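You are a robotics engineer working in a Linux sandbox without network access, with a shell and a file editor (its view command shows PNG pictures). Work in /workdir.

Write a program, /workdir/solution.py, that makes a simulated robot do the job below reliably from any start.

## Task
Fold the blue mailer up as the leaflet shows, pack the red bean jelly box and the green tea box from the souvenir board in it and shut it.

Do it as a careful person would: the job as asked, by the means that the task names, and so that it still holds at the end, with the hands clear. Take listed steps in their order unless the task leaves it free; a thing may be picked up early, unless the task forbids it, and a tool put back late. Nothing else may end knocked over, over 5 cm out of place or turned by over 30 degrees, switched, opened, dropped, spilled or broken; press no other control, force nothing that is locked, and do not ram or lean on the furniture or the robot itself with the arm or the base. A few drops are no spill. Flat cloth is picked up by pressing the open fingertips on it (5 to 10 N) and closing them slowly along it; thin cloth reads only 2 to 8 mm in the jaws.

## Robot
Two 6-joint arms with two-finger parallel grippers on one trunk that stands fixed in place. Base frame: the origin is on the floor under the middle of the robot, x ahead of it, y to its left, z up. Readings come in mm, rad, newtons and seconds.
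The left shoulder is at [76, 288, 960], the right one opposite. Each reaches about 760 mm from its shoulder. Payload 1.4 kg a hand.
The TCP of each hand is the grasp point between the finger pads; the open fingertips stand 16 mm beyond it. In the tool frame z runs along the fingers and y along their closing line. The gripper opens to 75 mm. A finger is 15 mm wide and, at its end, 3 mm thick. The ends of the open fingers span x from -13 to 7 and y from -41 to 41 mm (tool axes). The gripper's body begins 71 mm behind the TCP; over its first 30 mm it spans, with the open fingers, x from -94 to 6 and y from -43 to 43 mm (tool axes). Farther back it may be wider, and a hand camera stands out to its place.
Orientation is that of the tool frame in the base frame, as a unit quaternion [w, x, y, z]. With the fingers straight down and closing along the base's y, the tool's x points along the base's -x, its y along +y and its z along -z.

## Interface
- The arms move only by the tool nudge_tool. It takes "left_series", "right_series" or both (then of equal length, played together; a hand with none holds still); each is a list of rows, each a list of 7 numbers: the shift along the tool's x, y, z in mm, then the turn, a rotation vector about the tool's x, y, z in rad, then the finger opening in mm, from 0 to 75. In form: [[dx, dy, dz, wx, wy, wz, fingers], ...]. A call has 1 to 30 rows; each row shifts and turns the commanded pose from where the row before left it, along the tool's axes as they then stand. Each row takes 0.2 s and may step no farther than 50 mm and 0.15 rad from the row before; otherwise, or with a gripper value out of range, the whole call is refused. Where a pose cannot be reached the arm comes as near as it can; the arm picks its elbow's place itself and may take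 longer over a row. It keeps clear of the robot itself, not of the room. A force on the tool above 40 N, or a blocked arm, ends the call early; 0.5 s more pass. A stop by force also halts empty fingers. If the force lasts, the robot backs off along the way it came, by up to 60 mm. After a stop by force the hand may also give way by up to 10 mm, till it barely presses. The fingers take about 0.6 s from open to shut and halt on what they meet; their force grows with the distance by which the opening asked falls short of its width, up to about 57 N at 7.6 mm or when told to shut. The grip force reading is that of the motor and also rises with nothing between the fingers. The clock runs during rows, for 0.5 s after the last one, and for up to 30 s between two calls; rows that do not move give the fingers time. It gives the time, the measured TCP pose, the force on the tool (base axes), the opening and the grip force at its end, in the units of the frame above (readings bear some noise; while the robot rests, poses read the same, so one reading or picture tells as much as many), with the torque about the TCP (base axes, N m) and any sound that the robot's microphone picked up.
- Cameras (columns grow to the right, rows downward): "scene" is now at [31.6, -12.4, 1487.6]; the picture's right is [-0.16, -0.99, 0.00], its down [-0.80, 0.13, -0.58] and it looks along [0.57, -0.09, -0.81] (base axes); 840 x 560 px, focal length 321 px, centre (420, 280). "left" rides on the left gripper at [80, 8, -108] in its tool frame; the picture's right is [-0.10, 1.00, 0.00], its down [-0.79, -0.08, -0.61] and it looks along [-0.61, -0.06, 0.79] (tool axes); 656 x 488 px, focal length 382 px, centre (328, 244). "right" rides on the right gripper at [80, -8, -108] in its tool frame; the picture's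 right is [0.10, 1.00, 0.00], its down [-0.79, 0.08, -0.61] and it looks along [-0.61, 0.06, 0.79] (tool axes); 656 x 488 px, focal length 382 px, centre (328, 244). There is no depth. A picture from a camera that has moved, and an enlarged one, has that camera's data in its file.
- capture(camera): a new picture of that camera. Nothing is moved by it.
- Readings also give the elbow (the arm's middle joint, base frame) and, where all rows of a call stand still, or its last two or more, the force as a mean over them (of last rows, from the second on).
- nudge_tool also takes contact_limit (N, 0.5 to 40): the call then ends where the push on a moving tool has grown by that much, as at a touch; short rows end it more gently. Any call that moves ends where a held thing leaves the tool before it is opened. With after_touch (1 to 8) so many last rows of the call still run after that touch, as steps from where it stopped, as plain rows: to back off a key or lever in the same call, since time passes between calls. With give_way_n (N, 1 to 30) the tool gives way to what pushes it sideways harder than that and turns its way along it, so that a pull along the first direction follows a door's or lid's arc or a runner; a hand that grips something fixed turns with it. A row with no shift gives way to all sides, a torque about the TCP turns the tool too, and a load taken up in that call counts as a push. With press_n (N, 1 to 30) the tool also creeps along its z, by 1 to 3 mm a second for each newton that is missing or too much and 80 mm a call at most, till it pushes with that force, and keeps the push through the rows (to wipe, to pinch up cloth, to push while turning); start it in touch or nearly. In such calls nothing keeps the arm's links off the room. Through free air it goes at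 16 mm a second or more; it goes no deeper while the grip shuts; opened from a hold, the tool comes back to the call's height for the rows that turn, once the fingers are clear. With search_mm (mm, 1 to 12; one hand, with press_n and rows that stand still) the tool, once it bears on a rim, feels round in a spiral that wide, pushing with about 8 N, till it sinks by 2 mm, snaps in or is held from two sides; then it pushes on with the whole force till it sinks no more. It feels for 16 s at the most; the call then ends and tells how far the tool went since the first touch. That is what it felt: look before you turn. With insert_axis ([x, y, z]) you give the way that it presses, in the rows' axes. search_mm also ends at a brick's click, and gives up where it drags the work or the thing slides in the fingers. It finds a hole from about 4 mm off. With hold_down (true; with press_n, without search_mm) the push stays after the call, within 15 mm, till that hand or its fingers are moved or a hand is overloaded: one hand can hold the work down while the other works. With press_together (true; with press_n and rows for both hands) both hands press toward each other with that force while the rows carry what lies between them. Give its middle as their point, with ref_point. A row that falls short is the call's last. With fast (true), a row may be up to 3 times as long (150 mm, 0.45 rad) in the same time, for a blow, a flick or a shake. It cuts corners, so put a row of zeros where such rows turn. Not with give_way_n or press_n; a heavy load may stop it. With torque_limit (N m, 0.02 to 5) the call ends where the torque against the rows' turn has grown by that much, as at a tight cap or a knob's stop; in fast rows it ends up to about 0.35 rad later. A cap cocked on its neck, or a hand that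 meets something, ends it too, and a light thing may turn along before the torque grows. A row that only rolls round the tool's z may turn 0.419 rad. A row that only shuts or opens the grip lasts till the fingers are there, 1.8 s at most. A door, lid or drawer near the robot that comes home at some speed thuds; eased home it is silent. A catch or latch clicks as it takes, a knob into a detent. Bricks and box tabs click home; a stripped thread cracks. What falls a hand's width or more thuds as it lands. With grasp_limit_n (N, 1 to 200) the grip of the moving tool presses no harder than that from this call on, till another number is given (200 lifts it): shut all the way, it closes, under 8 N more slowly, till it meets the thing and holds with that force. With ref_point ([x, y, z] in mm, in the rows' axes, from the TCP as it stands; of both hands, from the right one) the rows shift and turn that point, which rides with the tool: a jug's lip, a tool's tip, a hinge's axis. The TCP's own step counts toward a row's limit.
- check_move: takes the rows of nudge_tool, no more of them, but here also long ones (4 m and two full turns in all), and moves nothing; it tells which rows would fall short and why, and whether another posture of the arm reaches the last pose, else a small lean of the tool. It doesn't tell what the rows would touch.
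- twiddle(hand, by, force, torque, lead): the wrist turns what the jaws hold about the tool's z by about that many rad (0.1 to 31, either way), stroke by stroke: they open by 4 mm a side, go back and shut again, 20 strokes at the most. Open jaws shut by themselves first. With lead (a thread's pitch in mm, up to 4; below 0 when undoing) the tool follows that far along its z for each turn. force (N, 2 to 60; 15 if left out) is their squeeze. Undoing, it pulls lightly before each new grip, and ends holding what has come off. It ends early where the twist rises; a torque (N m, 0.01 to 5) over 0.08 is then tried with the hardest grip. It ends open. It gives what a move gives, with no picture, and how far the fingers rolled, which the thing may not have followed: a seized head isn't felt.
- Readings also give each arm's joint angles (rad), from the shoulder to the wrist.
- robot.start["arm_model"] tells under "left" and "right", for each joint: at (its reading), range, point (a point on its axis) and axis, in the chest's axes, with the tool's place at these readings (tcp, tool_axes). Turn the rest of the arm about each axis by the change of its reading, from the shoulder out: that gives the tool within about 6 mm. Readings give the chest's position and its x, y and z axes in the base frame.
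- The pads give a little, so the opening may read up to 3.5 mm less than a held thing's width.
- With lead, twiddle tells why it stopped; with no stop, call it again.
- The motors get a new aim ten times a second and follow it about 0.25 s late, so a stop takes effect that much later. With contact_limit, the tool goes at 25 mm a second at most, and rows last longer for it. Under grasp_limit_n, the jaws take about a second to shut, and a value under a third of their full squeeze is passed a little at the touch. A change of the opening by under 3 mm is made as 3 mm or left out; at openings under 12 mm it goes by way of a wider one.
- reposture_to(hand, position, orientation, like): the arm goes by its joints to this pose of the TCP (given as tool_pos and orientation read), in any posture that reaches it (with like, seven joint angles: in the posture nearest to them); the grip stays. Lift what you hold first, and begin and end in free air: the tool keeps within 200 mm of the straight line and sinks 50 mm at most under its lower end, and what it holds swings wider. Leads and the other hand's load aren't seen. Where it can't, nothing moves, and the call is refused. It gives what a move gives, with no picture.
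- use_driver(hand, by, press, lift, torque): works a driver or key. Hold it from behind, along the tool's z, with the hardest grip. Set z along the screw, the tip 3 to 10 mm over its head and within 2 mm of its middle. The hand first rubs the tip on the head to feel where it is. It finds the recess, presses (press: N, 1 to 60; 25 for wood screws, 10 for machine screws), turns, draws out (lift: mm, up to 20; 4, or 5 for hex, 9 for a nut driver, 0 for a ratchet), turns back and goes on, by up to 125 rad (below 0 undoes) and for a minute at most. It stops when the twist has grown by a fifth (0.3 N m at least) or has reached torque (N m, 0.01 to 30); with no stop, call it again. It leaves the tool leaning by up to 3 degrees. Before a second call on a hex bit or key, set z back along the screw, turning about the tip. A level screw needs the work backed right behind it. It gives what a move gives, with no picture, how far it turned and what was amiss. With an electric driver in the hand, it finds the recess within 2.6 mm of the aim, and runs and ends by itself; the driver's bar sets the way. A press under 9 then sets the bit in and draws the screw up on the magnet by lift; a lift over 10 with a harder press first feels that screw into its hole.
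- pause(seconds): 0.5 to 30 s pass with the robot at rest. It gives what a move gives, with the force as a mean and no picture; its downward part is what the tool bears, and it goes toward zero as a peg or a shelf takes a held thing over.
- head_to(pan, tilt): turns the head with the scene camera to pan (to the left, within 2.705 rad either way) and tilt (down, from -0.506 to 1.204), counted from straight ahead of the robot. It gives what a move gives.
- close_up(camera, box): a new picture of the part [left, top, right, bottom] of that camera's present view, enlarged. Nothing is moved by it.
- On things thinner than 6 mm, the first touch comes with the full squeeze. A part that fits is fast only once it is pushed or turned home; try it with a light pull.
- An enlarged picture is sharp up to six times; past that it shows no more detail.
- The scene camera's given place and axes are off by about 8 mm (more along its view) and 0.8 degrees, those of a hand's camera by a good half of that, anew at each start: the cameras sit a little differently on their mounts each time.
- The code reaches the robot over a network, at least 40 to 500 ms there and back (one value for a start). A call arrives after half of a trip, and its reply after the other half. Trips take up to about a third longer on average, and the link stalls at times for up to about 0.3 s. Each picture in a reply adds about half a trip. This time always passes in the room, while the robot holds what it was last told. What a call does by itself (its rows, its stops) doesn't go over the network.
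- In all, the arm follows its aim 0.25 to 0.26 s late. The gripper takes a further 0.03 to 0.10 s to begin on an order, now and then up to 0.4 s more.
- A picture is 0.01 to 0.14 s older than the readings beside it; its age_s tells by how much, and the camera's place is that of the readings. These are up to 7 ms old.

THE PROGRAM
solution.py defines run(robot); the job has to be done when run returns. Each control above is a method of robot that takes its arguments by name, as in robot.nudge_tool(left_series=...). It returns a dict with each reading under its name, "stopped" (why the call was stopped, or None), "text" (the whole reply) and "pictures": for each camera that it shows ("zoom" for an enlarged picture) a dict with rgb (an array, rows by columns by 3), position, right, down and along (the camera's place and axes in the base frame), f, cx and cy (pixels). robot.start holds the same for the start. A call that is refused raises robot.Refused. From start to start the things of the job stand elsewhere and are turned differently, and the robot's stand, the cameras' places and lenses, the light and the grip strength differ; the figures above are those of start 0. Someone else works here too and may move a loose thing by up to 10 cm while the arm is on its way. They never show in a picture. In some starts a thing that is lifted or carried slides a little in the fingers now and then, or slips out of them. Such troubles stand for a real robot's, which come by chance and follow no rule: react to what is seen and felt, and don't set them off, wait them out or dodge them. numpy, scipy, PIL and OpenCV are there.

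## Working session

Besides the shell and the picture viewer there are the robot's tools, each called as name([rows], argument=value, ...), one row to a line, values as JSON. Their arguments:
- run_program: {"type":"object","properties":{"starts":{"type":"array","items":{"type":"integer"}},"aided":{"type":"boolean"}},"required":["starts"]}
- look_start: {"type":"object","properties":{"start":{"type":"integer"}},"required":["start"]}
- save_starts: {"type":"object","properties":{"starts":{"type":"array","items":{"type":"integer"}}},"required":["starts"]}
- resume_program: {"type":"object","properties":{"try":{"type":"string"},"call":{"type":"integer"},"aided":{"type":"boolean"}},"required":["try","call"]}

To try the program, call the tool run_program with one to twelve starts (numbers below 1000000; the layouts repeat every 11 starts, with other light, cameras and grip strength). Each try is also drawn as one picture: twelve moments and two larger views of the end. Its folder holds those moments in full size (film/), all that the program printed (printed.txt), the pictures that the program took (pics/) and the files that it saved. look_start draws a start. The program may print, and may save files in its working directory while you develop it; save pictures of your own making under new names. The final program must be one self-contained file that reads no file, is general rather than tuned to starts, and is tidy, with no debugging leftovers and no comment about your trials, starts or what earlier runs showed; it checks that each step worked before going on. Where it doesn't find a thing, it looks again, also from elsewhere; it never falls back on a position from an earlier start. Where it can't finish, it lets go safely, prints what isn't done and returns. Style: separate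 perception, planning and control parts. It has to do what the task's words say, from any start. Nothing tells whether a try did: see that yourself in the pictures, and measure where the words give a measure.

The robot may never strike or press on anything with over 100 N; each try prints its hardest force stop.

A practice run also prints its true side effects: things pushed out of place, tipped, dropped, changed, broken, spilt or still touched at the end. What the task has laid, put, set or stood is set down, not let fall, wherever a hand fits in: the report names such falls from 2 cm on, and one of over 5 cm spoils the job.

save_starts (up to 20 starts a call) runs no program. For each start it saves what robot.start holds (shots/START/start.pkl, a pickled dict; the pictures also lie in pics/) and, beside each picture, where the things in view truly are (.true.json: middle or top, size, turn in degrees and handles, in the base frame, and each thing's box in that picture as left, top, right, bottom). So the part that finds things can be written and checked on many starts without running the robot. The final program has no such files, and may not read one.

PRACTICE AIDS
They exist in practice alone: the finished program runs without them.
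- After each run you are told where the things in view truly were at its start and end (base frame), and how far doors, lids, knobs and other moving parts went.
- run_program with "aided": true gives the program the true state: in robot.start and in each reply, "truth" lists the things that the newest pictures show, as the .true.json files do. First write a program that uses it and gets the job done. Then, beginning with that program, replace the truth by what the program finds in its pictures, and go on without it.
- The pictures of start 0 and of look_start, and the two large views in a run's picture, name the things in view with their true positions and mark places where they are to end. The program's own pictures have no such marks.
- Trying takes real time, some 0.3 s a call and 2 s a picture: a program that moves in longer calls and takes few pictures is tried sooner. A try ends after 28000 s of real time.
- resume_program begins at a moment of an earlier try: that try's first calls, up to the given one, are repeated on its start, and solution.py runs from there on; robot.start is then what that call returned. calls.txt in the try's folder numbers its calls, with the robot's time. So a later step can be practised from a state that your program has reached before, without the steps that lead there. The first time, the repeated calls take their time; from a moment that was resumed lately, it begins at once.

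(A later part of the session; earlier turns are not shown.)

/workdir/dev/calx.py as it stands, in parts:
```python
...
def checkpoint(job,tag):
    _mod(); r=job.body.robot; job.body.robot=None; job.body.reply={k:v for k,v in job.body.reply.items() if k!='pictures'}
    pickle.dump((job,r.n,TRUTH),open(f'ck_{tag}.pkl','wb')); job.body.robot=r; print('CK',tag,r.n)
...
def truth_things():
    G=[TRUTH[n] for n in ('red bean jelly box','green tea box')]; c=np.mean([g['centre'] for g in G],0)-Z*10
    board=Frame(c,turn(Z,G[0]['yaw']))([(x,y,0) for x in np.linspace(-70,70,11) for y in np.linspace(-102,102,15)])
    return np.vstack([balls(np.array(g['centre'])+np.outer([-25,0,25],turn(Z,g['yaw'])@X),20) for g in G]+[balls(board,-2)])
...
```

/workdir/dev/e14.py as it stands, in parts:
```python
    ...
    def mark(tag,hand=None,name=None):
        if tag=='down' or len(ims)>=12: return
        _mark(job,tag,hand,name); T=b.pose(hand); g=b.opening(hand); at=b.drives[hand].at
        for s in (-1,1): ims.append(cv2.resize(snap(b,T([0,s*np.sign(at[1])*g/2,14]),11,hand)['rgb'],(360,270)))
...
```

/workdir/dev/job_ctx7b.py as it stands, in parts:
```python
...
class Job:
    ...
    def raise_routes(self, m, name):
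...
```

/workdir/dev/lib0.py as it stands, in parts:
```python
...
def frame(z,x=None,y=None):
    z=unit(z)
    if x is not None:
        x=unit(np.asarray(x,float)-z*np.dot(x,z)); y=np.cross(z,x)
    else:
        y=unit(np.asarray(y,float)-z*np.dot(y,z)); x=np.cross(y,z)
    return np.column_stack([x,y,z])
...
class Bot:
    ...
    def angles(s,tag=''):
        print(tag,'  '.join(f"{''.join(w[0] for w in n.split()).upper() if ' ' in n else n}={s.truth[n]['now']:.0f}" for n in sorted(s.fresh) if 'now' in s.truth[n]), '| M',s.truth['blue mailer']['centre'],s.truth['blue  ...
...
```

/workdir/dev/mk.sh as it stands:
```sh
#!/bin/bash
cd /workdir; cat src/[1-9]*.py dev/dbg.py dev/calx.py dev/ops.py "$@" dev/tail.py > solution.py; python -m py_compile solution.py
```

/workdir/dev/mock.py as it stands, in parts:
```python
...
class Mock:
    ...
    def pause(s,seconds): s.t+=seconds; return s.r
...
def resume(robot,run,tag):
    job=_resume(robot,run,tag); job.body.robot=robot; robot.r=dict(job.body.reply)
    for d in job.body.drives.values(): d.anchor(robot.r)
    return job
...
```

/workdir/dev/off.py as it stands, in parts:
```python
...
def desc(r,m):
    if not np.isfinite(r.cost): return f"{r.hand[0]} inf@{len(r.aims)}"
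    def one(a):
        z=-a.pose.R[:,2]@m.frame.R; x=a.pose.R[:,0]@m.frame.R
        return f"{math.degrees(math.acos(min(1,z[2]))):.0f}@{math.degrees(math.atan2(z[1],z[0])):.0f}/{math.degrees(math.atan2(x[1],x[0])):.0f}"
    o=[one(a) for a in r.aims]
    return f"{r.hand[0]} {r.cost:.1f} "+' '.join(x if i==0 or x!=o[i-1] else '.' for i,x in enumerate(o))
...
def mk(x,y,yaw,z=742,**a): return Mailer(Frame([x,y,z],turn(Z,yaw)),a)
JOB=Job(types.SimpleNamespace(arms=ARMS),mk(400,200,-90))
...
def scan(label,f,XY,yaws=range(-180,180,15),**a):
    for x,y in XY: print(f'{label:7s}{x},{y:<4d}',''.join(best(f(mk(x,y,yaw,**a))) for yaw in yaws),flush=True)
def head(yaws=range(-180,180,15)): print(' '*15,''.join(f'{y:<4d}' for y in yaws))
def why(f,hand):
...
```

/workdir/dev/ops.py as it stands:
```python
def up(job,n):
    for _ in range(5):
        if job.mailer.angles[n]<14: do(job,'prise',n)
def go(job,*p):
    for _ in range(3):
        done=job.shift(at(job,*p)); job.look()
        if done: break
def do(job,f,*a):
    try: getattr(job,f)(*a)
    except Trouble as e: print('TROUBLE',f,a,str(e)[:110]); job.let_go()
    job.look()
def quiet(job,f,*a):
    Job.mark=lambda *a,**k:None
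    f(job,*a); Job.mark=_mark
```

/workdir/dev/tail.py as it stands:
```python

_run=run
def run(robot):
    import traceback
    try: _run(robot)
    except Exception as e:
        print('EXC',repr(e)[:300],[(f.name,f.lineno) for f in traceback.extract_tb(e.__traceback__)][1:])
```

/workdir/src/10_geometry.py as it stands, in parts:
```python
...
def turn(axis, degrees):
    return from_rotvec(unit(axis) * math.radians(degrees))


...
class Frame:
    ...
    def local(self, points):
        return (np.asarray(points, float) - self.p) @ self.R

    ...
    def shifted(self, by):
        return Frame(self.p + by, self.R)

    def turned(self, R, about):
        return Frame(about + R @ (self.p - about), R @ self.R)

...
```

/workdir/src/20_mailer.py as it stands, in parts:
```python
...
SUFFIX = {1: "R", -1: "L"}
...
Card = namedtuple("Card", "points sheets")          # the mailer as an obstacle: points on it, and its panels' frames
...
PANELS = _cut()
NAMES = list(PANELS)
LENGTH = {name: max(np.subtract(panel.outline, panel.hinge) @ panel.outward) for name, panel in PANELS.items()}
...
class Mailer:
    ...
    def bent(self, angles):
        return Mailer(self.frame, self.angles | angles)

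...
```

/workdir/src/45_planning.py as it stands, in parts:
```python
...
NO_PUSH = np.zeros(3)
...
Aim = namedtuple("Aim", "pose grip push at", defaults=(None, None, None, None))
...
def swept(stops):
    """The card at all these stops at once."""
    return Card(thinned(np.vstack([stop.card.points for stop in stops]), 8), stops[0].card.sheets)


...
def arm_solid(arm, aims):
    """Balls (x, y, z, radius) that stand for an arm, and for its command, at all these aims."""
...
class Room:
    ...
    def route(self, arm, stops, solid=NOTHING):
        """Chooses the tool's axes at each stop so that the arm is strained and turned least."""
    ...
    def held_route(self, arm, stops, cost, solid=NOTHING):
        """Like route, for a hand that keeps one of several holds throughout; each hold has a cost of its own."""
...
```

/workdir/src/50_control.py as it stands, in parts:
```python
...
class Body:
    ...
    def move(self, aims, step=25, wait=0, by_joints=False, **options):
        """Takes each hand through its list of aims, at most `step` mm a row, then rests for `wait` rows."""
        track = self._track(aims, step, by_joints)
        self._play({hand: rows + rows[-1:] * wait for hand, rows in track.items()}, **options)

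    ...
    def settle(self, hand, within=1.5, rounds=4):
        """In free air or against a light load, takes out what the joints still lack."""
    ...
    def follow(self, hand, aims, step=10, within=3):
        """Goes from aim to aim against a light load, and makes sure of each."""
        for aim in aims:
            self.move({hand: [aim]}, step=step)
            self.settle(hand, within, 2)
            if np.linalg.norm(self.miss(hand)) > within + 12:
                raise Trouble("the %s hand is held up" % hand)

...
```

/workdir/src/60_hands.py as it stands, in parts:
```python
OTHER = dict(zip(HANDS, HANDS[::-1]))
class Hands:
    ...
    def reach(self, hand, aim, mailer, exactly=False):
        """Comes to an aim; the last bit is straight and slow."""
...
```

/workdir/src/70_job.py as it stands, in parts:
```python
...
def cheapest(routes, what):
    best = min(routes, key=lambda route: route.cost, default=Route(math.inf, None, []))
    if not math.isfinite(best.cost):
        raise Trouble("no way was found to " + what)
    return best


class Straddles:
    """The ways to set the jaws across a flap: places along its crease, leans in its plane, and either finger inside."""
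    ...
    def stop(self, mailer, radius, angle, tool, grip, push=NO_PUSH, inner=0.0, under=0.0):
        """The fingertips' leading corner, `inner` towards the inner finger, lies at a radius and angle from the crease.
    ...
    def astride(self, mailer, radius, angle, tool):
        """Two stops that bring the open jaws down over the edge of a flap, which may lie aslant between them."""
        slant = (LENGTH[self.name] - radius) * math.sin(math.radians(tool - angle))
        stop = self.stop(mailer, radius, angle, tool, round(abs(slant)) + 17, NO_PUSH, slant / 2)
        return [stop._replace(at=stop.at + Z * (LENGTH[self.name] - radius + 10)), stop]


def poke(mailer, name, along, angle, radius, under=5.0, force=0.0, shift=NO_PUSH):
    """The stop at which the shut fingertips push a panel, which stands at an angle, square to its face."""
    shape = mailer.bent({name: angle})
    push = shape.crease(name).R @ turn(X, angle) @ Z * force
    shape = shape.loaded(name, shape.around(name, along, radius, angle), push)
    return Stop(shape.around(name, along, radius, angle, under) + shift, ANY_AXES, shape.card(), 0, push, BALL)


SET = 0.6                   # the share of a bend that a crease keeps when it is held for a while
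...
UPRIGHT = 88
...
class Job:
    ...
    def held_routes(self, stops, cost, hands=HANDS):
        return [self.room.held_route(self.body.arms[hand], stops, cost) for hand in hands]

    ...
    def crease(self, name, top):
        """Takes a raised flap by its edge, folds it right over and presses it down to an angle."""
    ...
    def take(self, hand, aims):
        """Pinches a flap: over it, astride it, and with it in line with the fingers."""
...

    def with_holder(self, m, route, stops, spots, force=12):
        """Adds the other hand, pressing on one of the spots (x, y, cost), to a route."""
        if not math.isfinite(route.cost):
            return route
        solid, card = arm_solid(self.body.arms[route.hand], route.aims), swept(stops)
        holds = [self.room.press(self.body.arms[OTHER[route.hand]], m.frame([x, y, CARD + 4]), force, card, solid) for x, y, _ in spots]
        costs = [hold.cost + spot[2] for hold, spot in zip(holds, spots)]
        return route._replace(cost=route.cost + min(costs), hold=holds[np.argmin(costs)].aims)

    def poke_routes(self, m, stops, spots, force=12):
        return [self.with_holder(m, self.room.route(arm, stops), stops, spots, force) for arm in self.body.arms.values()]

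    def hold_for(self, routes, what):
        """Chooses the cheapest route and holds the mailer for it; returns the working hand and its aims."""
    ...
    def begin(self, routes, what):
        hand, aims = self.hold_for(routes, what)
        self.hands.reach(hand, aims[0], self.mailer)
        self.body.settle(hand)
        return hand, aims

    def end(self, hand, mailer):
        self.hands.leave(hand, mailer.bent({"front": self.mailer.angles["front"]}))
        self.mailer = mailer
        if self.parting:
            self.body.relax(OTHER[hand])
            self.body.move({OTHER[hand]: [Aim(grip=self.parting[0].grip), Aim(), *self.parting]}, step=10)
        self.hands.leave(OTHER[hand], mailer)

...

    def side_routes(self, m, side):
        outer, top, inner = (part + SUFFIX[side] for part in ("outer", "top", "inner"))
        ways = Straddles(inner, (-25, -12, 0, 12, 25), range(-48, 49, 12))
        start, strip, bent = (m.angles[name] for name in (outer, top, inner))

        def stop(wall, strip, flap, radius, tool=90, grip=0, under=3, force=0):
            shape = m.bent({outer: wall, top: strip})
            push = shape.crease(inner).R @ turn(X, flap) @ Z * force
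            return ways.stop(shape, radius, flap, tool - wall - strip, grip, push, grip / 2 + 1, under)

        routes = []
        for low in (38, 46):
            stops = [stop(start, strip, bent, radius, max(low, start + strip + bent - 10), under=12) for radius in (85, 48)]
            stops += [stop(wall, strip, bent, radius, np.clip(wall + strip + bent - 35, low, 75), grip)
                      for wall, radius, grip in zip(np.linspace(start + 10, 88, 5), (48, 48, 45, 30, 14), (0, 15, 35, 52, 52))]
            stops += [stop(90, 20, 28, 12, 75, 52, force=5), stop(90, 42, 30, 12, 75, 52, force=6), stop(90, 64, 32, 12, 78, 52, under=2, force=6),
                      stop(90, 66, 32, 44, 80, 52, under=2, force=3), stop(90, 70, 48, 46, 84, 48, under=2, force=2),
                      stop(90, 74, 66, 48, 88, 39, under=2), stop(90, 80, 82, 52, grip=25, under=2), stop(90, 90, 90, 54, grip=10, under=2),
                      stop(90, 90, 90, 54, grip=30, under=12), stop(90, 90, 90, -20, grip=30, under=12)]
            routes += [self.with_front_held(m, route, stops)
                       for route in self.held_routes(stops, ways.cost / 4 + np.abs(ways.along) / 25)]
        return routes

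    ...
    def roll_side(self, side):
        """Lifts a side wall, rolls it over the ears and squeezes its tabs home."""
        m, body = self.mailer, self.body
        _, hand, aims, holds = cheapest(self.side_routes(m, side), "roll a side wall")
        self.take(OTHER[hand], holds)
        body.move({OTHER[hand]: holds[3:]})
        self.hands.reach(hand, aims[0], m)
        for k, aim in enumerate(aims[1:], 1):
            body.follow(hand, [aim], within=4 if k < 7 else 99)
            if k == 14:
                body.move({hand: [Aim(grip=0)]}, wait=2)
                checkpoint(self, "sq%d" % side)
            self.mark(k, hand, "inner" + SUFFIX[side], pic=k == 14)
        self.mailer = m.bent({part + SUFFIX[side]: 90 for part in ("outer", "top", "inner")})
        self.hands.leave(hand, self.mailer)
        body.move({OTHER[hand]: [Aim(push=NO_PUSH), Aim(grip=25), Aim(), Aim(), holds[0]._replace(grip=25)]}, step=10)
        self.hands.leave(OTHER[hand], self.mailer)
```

resume_program(try="066_start10", call=110, aided=true)

```text
start 10: the program ran to its end; ended at 727 s after 198 calls; force stops 0; side effects: none; picture: runs/067_start10/film.png
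truly, at the start (base frame, mm): blue mailer middle [426.0, 267.0, 747.0], turned -61.0 degrees; red bean jelly box middle [577.0, -98.0, 762.0], turned 8.0 degrees; blue mailer inside top [430.0, 269.0, 748.0], turned -61.0 degrees; green tea box middle [564.0, -5.0, 761.0], turned 8.0 degrees; blue mailer front wall middle [349.0, 224.0, 747.0], turned to 0.0 degrees (shut 90.0, open 0.0); blue mailer left front ear middle [294.0, 325.0, 747.0], turned to -0.0 degrees (shut 90.0, open 0.0); blue mailer left outer wall middle [365.0, 377.0, 747.0], turned to -0.0 degrees (shut 90.0, open 0.0); blue mailer right front ear middle [406.0, 124.0, 747.0], turned to -0.0 degrees (shut 90.0, open 0.0); blue mailer left wall top middle [347.0, 409.0, 747.0], turned to 0.0 degrees (shut 90.0, open 0.0); blue mailer left inner wall middle [330.0, 439.0, 747.0], turned to 0.0 degrees (shut 90.0, open 0.0); blue mailer right outer wall middle [488.0, 157.0, 747.0], turned to -0.0 degrees (shut 90.0, open 0.0); blue mailer back wall middle [504.0, 311.0, 747.0], turned to -0.0 degrees (shut 90.0, open 0.0); blue mailer left back ear middle [447.0, 411.0, 747.0], turned to 0.0 degrees (shut 90.0, open 0.0); blue mailer right wall top middle [505.0, 126.0, 747.0], turned to 0.0 degrees (shut 90.0, open 0.0); blue mailer right back ear middle [559.0, 210.0, 747.0], turned to 0.0 degrees (shut 90.0, open 0.0); blue mailer right inner wall middle [523.0, 95.0, 747.0], turned to 0.0 degrees (shut 90.0, open 0.0)
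truly, at the end (base frame, mm): blue mailer middle [382.0, 234.0, 747.0], turned -89.0 degrees; red bean jelly box middle [577.0, -98.0, 762.0], turned 8.0 degrees; blue mailer inside top [386.0, 234.0, 748.0], turned -89.0 degrees; green tea box middle [564.0, -5.0, 761.0], turned 8.0 degrees; blue mailer left inner wall middle [380.0, 429.0, 759.0], turned to 22.0 degrees (shut 90.0, open 0.0); blue mailer left front ear middle [340.0, 326.0, 783.0], turned to 85.5 degrees (shut 90.0, open 0.0); blue mailer left lid wing middle [472.0, 341.0, 862.0], turned to 0.1 degrees (shut 90.0, open 0.0); blue mailer left wall top middle [380.0, 396.0, 747.0], turned to 0.3 degrees (shut 90.0, open 0.0); blue mailer left outer wall middle [380.0, 360.0, 747.0], turned to 0.0 degrees (shut 90.0, open 0.0); blue mailer left back ear middle [423.0, 327.0, 784.0], turned to 83.6 degrees (shut 90.0, open 0.0); blue mailer front wall middle [317.0, 234.0, 778.0], turned to 75.1 degrees (shut 90.0, open 0.0); blue mailer tuck flap middle [495.0, 235.0, 942.0], turned to 5.8 degrees (shut 90.0, open 0.0); blue mailer lid middle [473.0, 235.0, 862.0], turned to 0.1 degrees (shut 90.0, open 0.0); blue mailer back wall middle [448.0, 235.0, 778.0], turned to 72.8 degrees (shut 90.0, open 0.0); blue mailer right front ear middle [342.0, 143.0, 783.0], turned to 87.1 degrees (shut 90.0, open 0.0); blue mailer right back ear middle [424.0, 143.0, 784.0], turned to 87.1 degrees (shut 90.0, open 0.0)
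truly, parts that move: blue mailer front wall turns from 90 (shut) to 0 (open) degrees: 0 at the start, 0 to 141.1 on the way, 75.1 at the end; blue mailer left front ear turns from 90 (shut) to 0 (open) degrees: -0 at the start, -9.7 to 144.5 on the way, 85.5 at the end; blue mailer left outer wall turns from 90 (shut) to 0 (open) degrees: -0 at the start, -0 to 0.4 on the way, 0 at the end; blue mailer right front ear turns from 90 (shut) to 0 (open) degrees: -0 at the start, -9.7 to 146.9 on the way, 87.1 at the end; blue mailer left wall top turns from 90 (shut) to 0 (open) degrees: 0 at the start, 0 to 0.3 on the way, 0.3 at the end; blue mailer left inner wall turns from 90 (shut) to 0 (open) degrees: 0 at the start, 0 to 22.1 on the way, 22 at the end; blue mailer right outer wall turns from 90 (shut) to 0 (open) degrees: -0 at the start, -0 to 0.5 on the way, -0 at the end; blue mailer back wall turns from 90 (shut) to 0 (open) degrees: -0 at the start, -0 to 149.2 on the way, 72.8 at the end
LOOK  back=65 front=28 innerL=22 tuck=6 x=402 y=228 yaw=-25
pinch [[ 66.1 -94.4  33.1] g2/56] front=38 innerR=24 y=230
turned [[ 65.5 -30.1  47.1] g2/56] back=63 front=116 y=232
8 N 134 [[ 65.7 -17.8  38.1] g4/10] front=130
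10 N 139 [[ 66.2 -15.3  34.8] g6/8] front=134
13 N 142 [[ 65.4 -13.1  33.1] g6/11] fearL=-2 fearR=-2 front=136
16 N 145 [[ 65.3 -11.5  31.4] g6/12] fearL=-4 fearR=-4
18 N 147 [[ 65.8 -10.8  29.5] g7/10] fearL=-7 fearR=-7 front=140
18 N 147 [[ 65.1 -11.   29.1] g7/11] 
18 N 148 [[ 65.2 -10.6  28.9] g7/10] fearL=-9 fearR=-9
17 N 148 [[ 65.2 -10.4  29.1] g7/12] 
16 N 148 [[ 65.2 -10.4  29.1] g7/11] 
press [[ 65.2 -10.4  29.1] g7/11] 
LOOK  back=62 front=82 innerL=22 tuck=6 x=411 y=255 yaw=-20
CK f 164
8 N 141 [[58.7  0.5 46.9] g0/39] back=143 bearL=-13 bearR=-13 fearR=-1 lid=3
10 N 143 [[58.6 -0.3 44.4] g0/40] back=145 bearL=-19 bearR=-19
13 N 147 [[58.3 -3.1 41.4] g0/40] back=147 bearL=-25 bearR=-25
13 N 148 [[57.8 -3.9 40. ] g0/39] bearL=-29 bearR=-29
13 N 148 [[58.1 -3.8 39.5] g0/39] back=149 bearL=-31 bearR=-31
11 N 148 [[57.9 -4.2 39.6] g0/40] 
10 N 148 [[58.5 -4.4 39.8] g0/39] bearL=-33 bearR=-33
LOOK  back=89 bearL=-16 bearR=-16 front=82 innerL=22 tuck=6 x=410 y=255 yaw=-20
CK b 190
LOOK  back=81 bearL=-16 front=80 innerL=22 tuck=6 x=381 y=233 yaw=-90
CK c 202
s [[-126.    83.1    6.9] g0/39] fearL=-1 lid=0
s [[-130.1   68.1   11.3] g0/39] bearL=-0
s [[-130.5   52.1   11.4] g0/39] bearL=20
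s [[-126.8   38.4   16.5] g0/39] bearL=39
s [[-117.9   27.4   21.4] g0/38] bearL=61
s [[-102.5   19.6   24.4] g0/39] bearL=82
s [[-85.1  16.8  28.1] g0/38] bearL=102
s [[-68.5  19.9  28.6] g0/39] bearL=122
s [[-56.8  29.8  26.3] g0/39] back=77 bearL=141
LOOK  back=77 bearL=84 front=80 innerL=22 tuck=6 x=381 y=234 yaw=-90
LOOK  back=73 bearL=84 bearR=87 front=80 innerL=22 tuck=6 x=381 y=234 yaw=-90
LOOK  back=73 bearL=84 bearR=87 fearL=86 front=78 innerL=22 tuck=6 x=381 y=234 yaw=-89
LOOK  back=73 bearL=84 bearR=87 fearL=86 fearR=87 front=75 innerL=22 tuck=6 x=382 y=234 yaw=-89
CK d 308
```

```bash
cd /workdir && python - <<'E'
s=open('src/70_job.py').read()
s=s.replace('''    def with_holder(self''','''    def true_routes(self, m, name):
        now, routes = m.angles[name], []
        for x in (-70, 70):
            for r in (52, 100)[:1 + (name == "back")]:
                places = [(now, r, 25), (now, r, 10), ((now + 92) / 2, r, 5, 1), (92, r, 4, 330 / r), (88, r, 8), (85, r, 16)]
                routes += self.poke_routes(m, [poke(m, name, x, *place) for place in places], [(x, 0, 0) for x in (-50, 0, 50)], 15)
        return routes

    def true_up(self, name):
        """Pushes a wall that has sagged until its ears stand on the floor."""
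        m, body = self.mailer, self.body
        hand, aims = self.begin(self.true_routes(m, name), "set the %s wall upright" % name)
        body.follow(hand, aims[1:3], within=3)
        body.move({hand: aims[3:4]}, step=8)
        self.mark("push", hand, name)
        body.pause(8)
        self.mark("held", hand, name)
        body.move({hand: aims[4:]}, step=4)
        self.end(hand, m.bent({name: UPRIGHT}))

    def with_holder(self''',1)
a=s.index('            stops += [stop(90, 20, 28'); b=s.index('            routes += [self.with_front_held')
s=s[:a]+'''            stops += [stop(90, 20, 28, 12, 75, 52, force=5), stop(90, 42, 30, 12, 75, 52, force=6), stop(90, 64, 32, 12, 78, 52, under=2, force=6),
                      stop(90, 88, 32, 12, 78, 52, under=2, force=9),
                      stop(90, 66, 32, 44, 80, 52, under=2, force=3), stop(90, 78, 42, 46, 84, 48, under=2, force=2),
                      stop(90, 84, 56, 48, 88, 39, under=2), stop(90, 88, 74, 52, grip=25, under=2), stop(90, 90, 90, 54, grip=10, under=2),
                      stop(90, 90, 90, 54, grip=30, under=12), stop(90, 90, 90, -20, grip=30, under=12)]
'''+s[b:]
a=s.index('        _, hand, aims, holds = cheapest(self.side_routes')
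s=s[:a]+'''        hand, aims = self.begin(self.side_routes(m, side), "roll a side wall")
        for k, aim in enumerate(aims[1:], 1):
            body.follow(hand, [aim], within=4 if k < 7 else 99)
            if k == 15:
                self.mark(k, hand, "inner" + SUFFIX[side])
                body.move({hand: [Aim(grip=0)]}, wait=2)
            if k in (6, 15):
                checkpoint(self, "k%d" % k)
            self.mark(k, hand, "inner" + SUFFIX[side], pic=k == 15)
        self.end(hand, m.bent({part + SUFFIX[side]: 90 for part in ("outer", "top", "inner")} | {"front": UPRIGHT}))
'''
open('src/70_job.py','w').write(s)
E
cat > dev/e28.py <<'E'
def run(robot):
    job=resume(robot,'067','d')
    do(job,'true_up','back'); checkpoint(job,'e')
    assert job.mailer.angles['back']>84
    do(job,'roll_side',-1); checkpoint(job,'g')
E
python dev/mock.py dev/e28.py 10;  dev/mk.sh dev/e28.py
```

```text
start 10 [set the back wall upright: r0] [roll a side wall: l18] ok 59 calls 113s cpu 3
```

resume_program(try="067_start10", call=308, aided=true)

```text
start 10: the program ran to its end; ended at 875 s after 82 calls; force stops 0; side effects: none; picture: runs/068_start10/film.png
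truly, at the start (base frame, mm): blue mailer middle [426.0, 267.0, 747.0], turned -61.0 degrees; red bean jelly box middle [577.0, -98.0, 762.0], turned 8.0 degrees; blue mailer inside top [430.0, 269.0, 748.0], turned -61.0 degrees; green tea box middle [564.0, -5.0, 761.0], turned 8.0 degrees; blue mailer front wall middle [349.0, 224.0, 747.0], turned to 0.0 degrees (shut 90.0, open 0.0); blue mailer left front ear middle [294.0, 325.0, 747.0], turned to -0.0 degrees (shut 90.0, open 0.0); blue mailer left outer wall middle [365.0, 377.0, 747.0], turned to -0.0 degrees (shut 90.0, open 0.0); blue mailer right front ear middle [406.0, 124.0, 747.0], turned to -0.0 degrees (shut 90.0, open 0.0); blue mailer left wall top middle [347.0, 409.0, 747.0], turned to 0.0 degrees (shut 90.0, open 0.0); blue mailer left inner wall middle [330.0, 439.0, 747.0], turned to 0.0 degrees (shut 90.0, open 0.0); blue mailer right outer wall middle [488.0, 157.0, 747.0], turned to -0.0 degrees (shut 90.0, open 0.0); blue mailer back wall middle [504.0, 311.0, 747.0], turned to -0.0 degrees (shut 90.0, open 0.0); blue mailer left back ear middle [447.0, 411.0, 747.0], turned to 0.0 degrees (shut 90.0, open 0.0); blue mailer right wall top middle [505.0, 126.0, 747.0], turned to 0.0 degrees (shut 90.0, open 0.0); blue mailer right back ear middle [559.0, 210.0, 747.0], turned to 0.0 degrees (shut 90.0, open 0.0); blue mailer right inner wall middle [523.0, 95.0, 747.0], turned to 0.0 degrees (shut 90.0, open 0.0)
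truly, at the end (base frame, mm): blue mailer middle [387.0, 236.0, 747.0], turned -89.0 degrees; red bean jelly box middle [577.0, -98.0, 762.0], turned 8.0 degrees; blue mailer inside top [391.0, 236.0, 748.0], turned -89.0 degrees; green tea box middle [564.0, -5.0, 761.0], turned 8.0 degrees; blue mailer left wall top middle [385.0, 370.0, 801.0], turned to 31.1 degrees (shut 90.0, open 0.0); blue mailer left inner wall middle [386.0, 341.0, 816.0], turned to 77.1 degrees (shut 90.0, open 0.0); blue mailer left lid wing middle [450.0, 343.0, 867.0], turned to 0.1 degrees (shut 90.0, open 0.0); blue mailer left front ear middle [349.0, 327.0, 781.0], turned to 85.6 degrees (shut 90.0, open 0.0); blue mailer left outer wall middle [385.0, 350.0, 772.0], turned to 51.5 degrees (shut 90.0, open 0.0); blue mailer left back ear middle [420.0, 329.0, 780.0], turned to 83.7 degrees (shut 90.0, open 0.0); blue mailer tuck flap middle [454.0, 237.0, 950.0], turned to 5.8 degrees (shut 90.0, open 0.0); blue mailer lid middle [451.0, 237.0, 867.0], turned to 0.7 degrees (shut 90.0, open 0.0); blue mailer front wall middle [325.0, 235.0, 779.0], turned to 81.4 degrees (shut 90.0, open 0.0); blue mailer back wall middle [446.0, 237.0, 779.0], turned to 85.8 degrees (shut 90.0, open 0.0); blue mailer right front ear middle [351.0, 144.0, 781.0], turned to 85.6 degrees (shut 90.0, open 0.0); blue mailer right lid wing middle [452.0, 131.0, 867.0], turned to 0.0 degrees (shut 90.0, open 0.0)
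truly, parts that move: blue mailer front wall turns from 90 (shut) to 0 (open) degrees: 0 at the start, 0 to 141.1 on the way, 81.4 at the end; blue mailer left front ear turns from 90 (shut) to 0 (open) degrees: -0 at the start, -9.7 to 144.5 on the way, 85.6 at the end; blue mailer left outer wall turns from 90 (shut) to 0 (open) degrees: -0 at the start, -0 to 90.5 on the way, 51.5 at the end; blue mailer right front ear turns from 90 (shut) to 0 (open) degrees: -0 at the start, -9.7 to 146.9 on the way, 85.6 at the end; blue mailer left wall top turns from 90 (shut) to 0 (open) degrees: 0 at the start, 0 to 57.9 on the way, 31.1 at the end; blue mailer left inner wall turns from 90 (shut) to 0 (open) degrees: 0 at the start, 0 to 134.3 on the way, 77.1 at the end; blue mailer right outer wall turns from 90 (shut) to 0 (open) degrees: -0 at the start, -0 to 0.5 on the way, -0 at the end; blue mailer back wall turns from 90 (shut) to 0 (open) degrees: -0 at the start, -0 to 149.2 on the way, 85.8 at the end
push [[ 67.   59.5 100.5] g0/43] back=92 bearL=84 bearR=87 fearL=86 fearR=87 front=75 lid=6 x=385 y=234 yaw=-90
held [[ 66.9  59.8 100.3] g0/43] 
LOOK  back=89 bearL=84 fearL=86 fearR=87 front=75 innerL=22 tuck=6 x=387 y=235 yaw=-90
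CK e 330
1 [[-214.9  -21.8    8.3] g0/39] back=86 front=88 lid=1
2 [[-206.9  -21.6   37.4] g0/38] innerL=28 outerL=7 topL=3
3 [[-196.9  -19.    67. ] g15/0] innerL=35 outerL=20 topL=6
4 [[-173.6  -19.6   84.3] g35/0] innerL=39 outerL=36 topL=8
5 [[-146.5  -18.5   85.2] g52/0] innerL=43 outerL=56 topL=10
CK k6 356
6 [[-117.9  -19.7   85.2] g52/0] bearL=87 fearL=88 innerL=55 outerL=74 topL=12
7 [[-101.8  -19.4   78.4] g52/0] innerL=64 outerL=83
8 [[-99.7 -19.8  66.6] g52/1] bearL=88 innerL=89
9 [[-104.8  -20.2   60.6] g52/0] innerL=108 outerL=81
10 [[-107.2  -21.2   58.1] g52/1] innerL=112 topL=11
11 [[-75.9 -24.6  55.8] g52/1] innerL=108 outerL=83 topL=7
12 [[-74.1 -24.9  40.7] g48/1] innerL=120 outerL=87 topL=9
13 [[-76.7 -23.3  31.2] g39/1] fearL=89 innerL=134 outerL=89
14 [[-83.8 -20.7  23. ] g25/4] bearL=90 outerL=90 topL=26
15 [[-91.7 -20.   19.5] g10/12] innerL=123 topL=54
CK k15 376
15 [[-91.8 -20.7  14.2] g8/40] innerL=122 topL=58
16 [[-89.7 -21.7  13.5] g30/0] innerL=119 topL=47
17 [[-89.5 -21.8  87.8] g30/0] bearL=84 fearL=86 innerL=77 outerL=52 topL=31
LOOK  back=86 bearL=84 fearL=86 fearR=86 front=81 innerL=77 outerL=52 topL=31 tuck=6 x=387 y=236 yaw=-89
CK g 390
```

```bash
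cd /workdir
python - <<'E'
s=open('src/70_job.py').read()
a=s.index('    def side_routes')
s=s[:a]+'''    def raise_routes(self, m, side):
        outer, routes = "outer" + SUFFIX[side], []
        for y in (-35, 0):
            along = -y * side
            stops = [poke(m, outer, along, 16, radius, radius * math.tan(math.radians(16)) - 8) for radius in (150, 114)]
            stops += [poke(m, outer, along, angle, 120, 5, 1) for angle in (16, 35, 55, 75, 95)]
            stops += [poke(m, outer, along, angle, 120, under) for angle, under in ((75, 8), (52, 16))]
            routes += [self.with_front_held(m, self.room.route(arm, stops), stops, side, 22) for arm in self.body.arms.values()]
        return routes

    def raise_side(self, side):
        """One hand tips the mailer up by its front wall, so that a fingertip of the other gets under a side wall to raise it."""
        m, body = self.mailer, self.body
        hand, aims = self.hold_for(self.raise_routes(m, side), "raise a side wall")
        self.hands.reach(hand, aims[0], self.mailer)
        body.settle(hand)
        down = body.drives[OTHER[hand]].pose
        body.move({OTHER[hand]: [Aim(push=NO_PUSH), Aim(down.turned(turn(m.frame.R[:, 0], -6), down.p).shifted(Z * 22))]}, step=8)
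        body.settle(OTHER[hand], 3)
        self.mark("lifted", hand, "outer" + SUFFIX[side], pic=True)
        body.follow(hand, aims[1:2])
        body.move({hand: aims[2:3], OTHER[hand]: [Aim(down), Aim(push=-Z * 8)]}, step=6)
        self.mark("under", hand, "outer" + SUFFIX[side])
        body.move({hand: aims[3:-2]}, step=12)
        self.mark("up", hand, "outer" + SUFFIX[side])
        body.pause(8)
        body.move({hand: aims[-2:]}, step=12)
        self.end(hand, self.mailer.bent({"outer" + SUFFIX[side]: 50}))

    def side_routes(self, m, side):
        outer, top, inner = (part + SUFFIX[side] for part in ("outer", "top", "inner"))
        ways = Straddles(inner, (-25, -12, 0, 12, 25), range(-48, 49, 8))
        start, strip, bent = (m.angles[name] for name in (outer, top, inner))

        def stop(wall, strip, flap, radius, tool=90, grip=0, under=2, force=0):
            shape = m.bent({outer: wall, top: strip, "front": UPRIGHT})
            push = shape.crease(inner).R @ turn(X, flap) @ Z * force
            return ways.stop(shape, radius, flap, tool - wall - strip, grip, push, grip / 2 + 1, under)

        stops = [stop(start, strip, bent, 50, 65, under=under) for under in (30, 12)]
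        stops += [stop((start + 90) / 2, strip + 8, bent + 8, 50, 68, 20, force=1), stop(90, strip + 12, bent + 10, 50, 72, 45, force=2),
                  stop(90, 40, 10, 50, 75, 62, force=2), stop(90, 68, 10, 49, 76, 68, force=2), stop(90, 90, 12, 48, 78, 62, force=3),
                  stop(90, 90, 32, 48, 82, 52, force=2), stop(90, 90, 54, 49, 86, 40), stop(90, 90, 74, 51, grip=25),
                  stop(90, 90, 90, 52, grip=12), stop(90, 90, 90, 52, grip=30, under=12), stop(90, 90, 90, -20, grip=30, under=12)]
        return [self.with_front_held(m, route, stops) for route in self.held_routes(stops, ways.cost / 4 + np.abs(ways.along) / 25)]

    def with_front_held(self, m, route, stops, side=0, lift=0):
        """Adds the other hand, holding the front wall upright and down, to a route."""
        if not math.isfinite(route.cost):
            return route
        ways = Straddles("front", (-side * 25, -side * 45) if side else (-65, -45, -25, 25, 45, 65), range(-60, 61, 10))
        now = m.angles["front"]
        points = swept(stops).points
        card = Card(points[m.frame.local(points)[:, 1] > -50], {})
        holds = ways.astride(m, 35, now, 85) + [ways.stop(m, 35, UPRIGHT, 85, 0),
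                                                ways.stop(m, 35, UPRIGHT, UPRIGHT, 0, -Z * 12 * (not lift))._replace(card=card)]
        holds += ways.astride(m, 35, max(now, 55), 85)[::-1]
        hold = self.room.held_route(self.body.arms[OTHER[route.hand]], holds, ways.cost / 8 + np.abs(ways.along) / 20,
                                    arm_solid(self.body.arms[route.hand], route.aims))
        return route._replace(cost=route.cost + hold.cost, hold=hold.aims)

    def roll_side(self, side):
        """Rolls a raised side wall over the ears and squeezes its tabs home."""
        m, body = self.mailer, self.body
        hand, aims = self.begin(self.side_routes(m, side), "roll a side wall")
        for k, aim in enumerate(aims[1:], 1):
            body.follow(hand, [aim], within=4 if k < 7 else 99)
            if k == 10:
                self.mark(k, hand, "inner" + SUFFIX[side])
                body.move({hand: [Aim(grip=0)]}, wait=2)
            if k in (1, 10):
                checkpoint(self, "k%d%d" % (k, side))
            self.mark(k, hand, "inner" + SUFFIX[side], pic=k == 10)
        self.end(hand, m.bent({part + SUFFIX[side]: 90 for part in ("outer", "top", "inner")} | {"front": UPRIGHT}))
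'''
open('src/70_job.py','w').write(s)
E
cat > dev/e29.py <<'E'
def run(robot):
    job=resume(robot,'059','b'); job.room.things=truth_things(); print(job.mailer.angles['front'])
    quiet(job,do,'crease','front',140)
    quiet(job,go,375,235,-90)
    for n in ('bearL','bearR','fearL','fearR'): quiet(job,do,'sweep',n,144,86)
    checkpoint(job,'d')
    do(job,'raise_side',-1); checkpoint(job,'r')
    assert job.mailer.angles['outerL']>30
    quiet(job,do,'true_up','back'); checkpoint(job,'e')
    assert job.mailer.angles['back']>84
    do(job,'roll_side',-1); checkpoint(job,'g')
E
python dev/mock.py dev/e29.py 10;  dev/mk.sh dev/e29.py; python - <<'E'
exec(open('/workdir/dev/off.py').read())
m=mk(0,0,0); print(m.crease('outerR').R[:,0],m.crease('outerL').R[:,0],m.crease('front').R[:,0])
E
```

```text
start 10 18.9
TROUBLE crease ('front', 140) no way was found to fold the front
[move the mailer: l6] [fold the flap bearL: l1] [fold the flap bearR: r1] TROUBLE sweep ('fearL', 144, 86) no way was found to fold the flap fearL
TROUBLE sweep ('fearR', 144, 86) no way was found to fold the flap fearR
[raise a side wall: l4] [set the back wall upright: r0] [roll a side wall: l15] ok 194 calls 371s cpu 11
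[ 0. -1.  0.] [0. 1. 0.] [-1.  0.  0.]
```

```bash
cd /workdir && python - <<'E'
s=open('src/70_job.py').read()
s=s.replace('''Aim(down.turned(turn(m.frame.R[:, 0], -6), down.p).shifted(Z * 22))''','''Aim(down.shifted(m.frame.R @ [0, 4, 30]))''')
s=s.replace('''        for y in (-35, 0):''','''        for y in (-35,):''')
open('src/70_job.py','w').write(s)
E
cat > dev/e29.py <<'E'
def run(robot):
    job=begin(robot)
    quiet(job,up,'front'); quiet(job,go,380,190,-25); quiet(job,up,'tuck'); checkpoint(job,'a')
    quiet(job,do,'lift_lid')
    assert job.mailer.angles['back']>30
    quiet(job,do,'crease','front',140)
    quiet(job,do,'fold_back'); checkpoint(job,'b')
    assert job.mailer.angles['back']>75
    quiet(job,go,375,235,-90)
    for n in ('bearL','bearR','fearL','fearR'): quiet(job,do,'sweep',n,144,86)
    checkpoint(job,'d')
    do(job,'raise_side',-1); do(job,'raise_side',1); checkpoint(job,'r')
    assert job.mailer.angles['outerL']>30
    quiet(job,do,'true_up','back'); checkpoint(job,'e')
    assert job.mailer.angles['back']>84
    do(job,'roll_side',-1); checkpoint(job,'g')
E
python dev/mock.py dev/e29.py 10;  dev/mk.sh dev/e29.py
```

```text
start 10 [raise the front: l1] [move the mailer: l5] [raise the tuck: l0] [lift the lid: l4] [fold the front: l5] [fold the back wall: l8] [move the mailer: l7] [fold the flap bearL: l1] [fold the flap bearR: r2] [fold the flap fearL: l-0] [fold the flap fearR: r0] [raise a side wall: l5] [raise a side wall: r1] [set the back wall upright: r7] TROUBLE roll_side (-1,) no way was found to roll a side wall
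ok 314 calls 660s cpu 21
```

```bash
cd /workdir && cat > tmp/a.py <<'E'
exec(open('/workdir/dev/off.py').read())
E={k:86 for k in E}
m=mk(375,235,-90,front=80,back=88,outerL=50,outerR=50,tuck=5,**E)
wf=Job.with_front_held
Job.with_front_held=lambda s,m,r,*a:r
for sd,h in ((-1,'left'),(1,'right'),(1,'left')):
    print(sd,[desc(r,m) for r in JOB.side_routes(m,sd)]); why(lambda:JOB.side_routes(m,sd),h)
Job.with_front_held=wf
why(lambda:JOB.side_routes(m,-1),'right')
E
OMP_NUM_THREADS=1 python tmp/a.py; sed -i "s/; do(job,'raise_side',1)//" dev/e29.py; dev/mk.sh dev/e29.py
```

```text
-1 ['l 7.9 34@-134/-79 . 32@-130/-81 30@-125/-82 28@-120/-83 28@-119/-84 27@-115/-85 25@-107/-86 24@-99/-88 24@-90/-90 . . .', 'r inf@0']
  along -25.0 lean 24.0 flip -1.0: 10:c5
1 ['l 7.3 34@-46/-101 . 32@-50/-99 30@-55/-98 28@-60/-97 28@-61/-96 27@-65/-95 25@-73/-94 24@-81/-92 24@-90/-90 . . .', 'r 8.4 34@-46/-101 . 32@-50/-99 30@-55/-98 28@-60/-97 28@-61/-96 27@-65/-95 25@-73/-94 24@-81/-92 24@-90/-90 . . .']
  along 12.0 lean -24.0 flip 1.0: 9: 10:c5
1 ['l 7.3 34@-46/-101 . 32@-50/-99 30@-55/-98 28@-60/-97 28@-61/-96 27@-65/-95 25@-73/-94 24@-81/-92 24@-90/-90 . . .', 'r 8.4 34@-46/-101 . 32@-50/-99 30@-55/-98 28@-60/-97 28@-61/-96 27@-65/-95 25@-73/-94 24@-81/-92 24@-90/-90 . . .']
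  along 25.0 lean -16.0 flip 1.0: 10:c5
  along -25.0 lean 48.0 flip 1.0: 0:J4 1:J4 2:J4 3:J3 4:J3 5:J3 6:J3 7:J3 8:J3 9:J3 10:J3 11:J3 12:J3
  along -65.0 lean 20.0 flip -1.0: 
```

run_program(starts=[10], aided=true)

```text
start 10: the program ran to its end; ended at 826 s after 352 calls; force stops 0; side effects: none; picture: runs/069_start10/film.png
truly, at the start (base frame, mm): blue mailer middle [426.0, 267.0, 747.0], turned -61.0 degrees; red bean jelly box middle [577.0, -98.0, 762.0], turned 8.0 degrees; blue mailer inside top [430.0, 269.0, 748.0], turned -61.0 degrees; green tea box middle [564.0, -5.0, 761.0], turned 8.0 degrees; blue mailer front wall middle [349.0, 224.0, 747.0], turned to 0.0 degrees (shut 90.0, open 0.0); blue mailer left front ear middle [294.0, 325.0, 747.0], turned to -0.0 degrees (shut 90.0, open 0.0); blue mailer left outer wall middle [365.0, 377.0, 747.0], turned to -0.0 degrees (shut 90.0, open 0.0); blue mailer right front ear middle [406.0, 124.0, 747.0], turned to -0.0 degrees (shut 90.0, open 0.0); blue mailer left wall top middle [347.0, 409.0, 747.0], turned to 0.0 degrees (shut 90.0, open 0.0); blue mailer left inner wall middle [330.0, 439.0, 747.0], turned to 0.0 degrees (shut 90.0, open 0.0); blue mailer right outer wall middle [488.0, 157.0, 747.0], turned to -0.0 degrees (shut 90.0, open 0.0); blue mailer back wall middle [504.0, 311.0, 747.0], turned to -0.0 degrees (shut 90.0, open 0.0); blue mailer left back ear middle [447.0, 411.0, 747.0], turned to 0.0 degrees (shut 90.0, open 0.0); blue mailer right wall top middle [505.0, 126.0, 747.0], turned to 0.0 degrees (shut 90.0, open 0.0); blue mailer right back ear middle [559.0, 210.0, 747.0], turned to 0.0 degrees (shut 90.0, open 0.0); blue mailer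 right inner wall middle [523.0, 95.0, 747.0], turned to 0.0 degrees (shut 90.0, open 0.0)
truly, at the end (base frame, mm): blue mailer middle [377.0, 243.0, 747.0], turned -88.0 degrees; red bean jelly box middle [579.0, -104.0, 762.0], turned 9.0 degrees; blue mailer inside top [381.0, 243.0, 748.0], turned -88.0 degrees; green tea box middle [564.0, -12.0, 761.0], turned 9.0 degrees; blue mailer left lid wing middle [434.0, 351.0, 867.0], turned to 0.1 degrees (shut 90.0, open 0.0); blue mailer left wall top middle [374.0, 333.0, 812.0], turned to 81.4 degrees (shut 90.0, open 0.0); blue mailer left front ear middle [341.0, 332.0, 779.0], turned to 89.5 degrees (shut 90.0, open 0.0); blue mailer left outer wall middle [374.0, 336.0, 780.0], turned to 89.6 degrees (shut 90.0, open 0.0); blue mailer left inner wall middle [374.0, 329.0, 781.0], turned to 97.9 degrees (shut 90.0, open 0.0); blue mailer tuck flap middle [436.0, 245.0, 950.0], turned to 5.5 degrees (shut 90.0, open 0.0); blue mailer lid middle [437.0, 245.0, 867.0], turned to 0.5 degrees (shut 90.0, open 0.0); blue mailer front wall middle [319.0, 241.0, 779.0], turned to 87.6 degrees (shut 90.0, open 0.0); blue mailer back wall middle [434.0, 245.0, 780.0], turned to 88.1 degrees (shut 90.0, open 0.0); blue mailer right front ear middle [347.0, 152.0, 779.0], turned to 88.9 degrees (shut 90.0, open 0.0); blue mailer right lid wing middle [440.0, 139.0, 867.0], turned to 0.1 degrees (shut 90.0, open 0.0); blue mailer right back ear middle [412.0, 153.0, 779.0], turned to 86.6 degrees (shut 90.0, open 0.0)
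truly, parts that move: blue mailer front wall turns from 90 (shut) to 0 (open) degrees: 0 at the start, 0 to 137.7 on the way, 87.6 at the end; blue mailer left front ear turns from 90 (shut) to 0 (open) degrees: -0 at the start, -4 to 153.6 on the way, 89.5 at the end; blue mailer left outer wall turns from 90 (shut) to 0 (open) degrees: -0 at the start, -0 to 90.4 on the way, 89.6 at the end; blue mailer right front ear turns from 90 (shut) to 0 (open) degrees: -0 at the start, -4 to 150.1 on the way, 88.9 at the end; blue mailer left wall top turns from 90 (shut) to 0 (open) degrees: 0 at the start, -0.1 to 98.4 on the way, 81.4 at the end; blue mailer left inner wall turns from 90 (shut) to 0 (open) degrees: 0 at the start, -0.1 to 99.2 on the way, 97.9 at the end; blue mailer right outer wall turns from 90 (shut) to 0 (open) degrees: -0 at the start, -0 to 0.6 on the way, 0.2 at the end; blue mailer back wall turns from 90 (shut) to 0 (open) degrees: -0 at the start, -0 to 151.3 on the way, 88.1 at the end
LOOK  x=426 y=267 yaw=-61
LOOK  front=10 x=428 y=268 yaw=-61
LOOK  front=24 x=430 y=269 yaw=-61
LOOK  front=26 x=397 y=219 yaw=-26
LOOK  front=26 tuck=21 x=396 y=218 yaw=-26
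CK a 51
LOOK  back=65 front=26 tuck=5 x=398 y=221 yaw=-26
LOOK  back=62 front=76 tuck=5 x=412 y=252 yaw=-21
LOOK  back=90 bearL=-20 bearR=-20 front=76 lid=2 tuck=5 x=412 y=254 yaw=-21
CK b 120
LOOK  back=83 bearL=-20 front=75 tuck=5 x=374 y=233 yaw=-90
LOOK  back=79 bearL=87 front=75 tuck=5 x=375 y=237 yaw=-90
LOOK  back=75 bearL=87 bearR=87 front=75 tuck=5 x=376 y=236 yaw=-90
LOOK  back=75 bearL=87 bearR=87 fearL=91 front=73 tuck=5 x=375 y=240 yaw=-90
LOOK  back=75 bearL=87 fearL=91 fearR=89 front=72 tuck=5 x=376 y=240 yaw=-90
CK d 247
lifted [[-244.2  -33.6    6.1] g0/43] front=76 lid=0 tilt=12 x=379 y=242
under [[-208.   -29.6   30.7] g0/43] front=88 innerL=6 outerL=12 tilt=0 topL=7 y=239
up [[-79.7 -35.4 121.7] g0/43] bearL=90 innerL=8 outerL=90 topL=9
LOOK  back=77 bearL=87 fearL=91 fearR=89 front=78 outerL=50 tuck=5 x=377 y=242 yaw=-89
CK r 282
LOOK  back=91 bearL=87 fearL=91 fearR=89 front=78 outerL=50 tuck=5 x=381 y=244 yaw=-90
CK e 302
CK k1-1 318
1 [[-183.7   -6.3   92.9] g0/43] back=88 front=87 innerL=1 topL=1 x=383 y=246
2 [[-130.9   -6.7  118.7] g20/0] outerL=77
3 [[-97.   -7.3 115.5] g45/0] bearL=90 innerL=11 outerL=90 topL=13
4 [[-84.4  -6.2 102.9] g62/0] innerL=15 topL=33
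5 [[-71.6  -6.   76.3] g68/0] innerL=13 topL=63
6 [[-73.8  -6.4  53.5] g62/0] innerL=12 outerL=86 topL=94
7 [[-72.6  -5.1  42.4] g52/0] fearL=89 innerL=22 outerL=88 topL=98
8 [[-77.5  -2.4  32.8] g39/0] innerL=42
9 [[-84.7  -0.9  25. ] g24/8] innerL=65 topL=97
  SOUND 336 ['heard:click, click']
10 [[-92.3  -7.2  16.3] g12/0] innerL=99 topL=80
CK k10-1 339
10 [[-91.9  -7.1  16.3] g8/55] outerL=90
11 [[-92.1  -7.1  16.3] g30/0] 
12 [[-91.2  -5.7  91. ] g30/0] 
LOOK  back=88 bearR=87 fearL=90 fearR=89 front=88 innerL=98 outerL=90 topL=81 tuck=6 x=377 y=243 yaw=-88
CK g 352
```

```bash
cd /workdir && cp src/70_job.py dev/job_ctx8a.py
python - <<'E'
s=open('src/70_job.py').read()
s+='''
    def tuck_routes(self, m):
        ways = Straddles("tuck", (-58, 58), range(-90, 91, 15))
        now, routes = m.angles["tuck"], []
        cost = np.where(ways.along * ways.lean > 0, np.inf, 0)
        for top in (150, 135, 120):
            stops = ways.astride(m, 38, now, now)
            stops += [ways.stop(m, 38, angle, angle, 0) for angle in (*np.linspace(now, top, 7), 0.8 * top)]
            stops += ways.astride(m, 38, SET * top, SET * top)[::-1]
            routes += [self.with_holder(m, route, stops, [(x, y, -y / 30) for x in (-50, 0, 50) for y in (0, 25)])
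                       for route in self.held_routes(stops, cost + (150 - top) / 5)]
        return routes

    def fold_tuck(self):
        m, body = self.mailer, self.body
        hand, aims = self.hold_for(self.tuck_routes(m), "fold the tuck flap")
        self.take(hand, aims)
        body.move({hand: aims[3:6]}, step=20)
        self.mark("half", hand, "tuck")
        body.move({hand: aims[6:-3]}, step=20)
        body.settle(hand, 3)
        self.mark("top", hand, "tuck", pic=True)
        body.pause(8)
        body.move({hand: [aims[-3], aims[-2]._replace(grip=0), *aims[-2:]]}, step=15)
        self.end(hand, m.bent({"tuck": 85}))

    def wing_routes(self, m, name, to=162):
        now, r = m.angles[name], LENGTH[name] - 10
        low = -12 * np.sign(m.crease(name).R[2, 0])
        stops = [poke(m, name, low, now, radius, 14) for radius in (r + 25, r)]
        stops += [poke(m, name, low, angle, r, 5, 1.8) for angle in np.linspace(now + 8, to, 2 + int((to - now) / 25))]
        stops += [poke(m, name, low, angle, r, under) for angle, under in ((0.8 * to, 8), (SET * to, 18))]
        return self.poke_routes(m, stops, [(-PANELS[name].outward[0] * x, 0, x / 100) for x in (0, 25, 50)], 15)

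    def fold_wing(self, name):
        m, body = self.mailer, self.body
        hand, aims = self.begin(self.wing_routes(m, name), "fold the flap " + name)
        for aim in aims[1:-2]:
            body.follow(hand, [aim], within=4)
            self.mark("s", hand, name)
        body.pause(8)
        body.move({hand: aims[-2:]}, step=10)
        self.end(hand, m.bent({name: 96}))
'''
open('src/70_job.py','w').write(s)
E
cat > tmp/a.py <<'E'
exec(open('/workdir/dev/off.py').read())
B={k:90 for k in NAMES[1:] if k not in('lid','tuck','wingL','wingR')}|dict(front=88,back=88)
Y_=range(-180,1,30); head(Y_)
def f(m):
    r=JOB.tuck_routes(m); return r
scan('tuck',f,[(380,240),(430,150)],Y_,tuck=5,**B)
m=mk(377,243,-88,tuck=5,**B); print([desc(r,m) for r in JOB.tuck_routes(m)])
for t in (5,85):
  for n in ('wingL','wingR'): scan(n+str(t),lambda m:JOB.wing_routes(m,n),[(380,240)],Y_,tuck=t,**B)
E
OMP_NUM_THREADS=1 python tmp/a.py
```

```text
                -180-150-120-90 -60 -30 0   
tuck   380,240   .   .   .   .   .   .   .  
tuck   430,150   .   .   .   .   .   .   .  
['l inf@6', 'r inf@7', 'l inf@6', 'r inf@8', 'l inf@6', 'r inf@8']
wingL5 380,240   .   .  l9  l10 l9   .   .  
wingR5 380,240  r26 r3  r3  r7  r2   .   .  
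wingL85380,240   .   .   .  l16  .   .   .  
wingR85380,240   .  r12  .   .   .   .   .  
```

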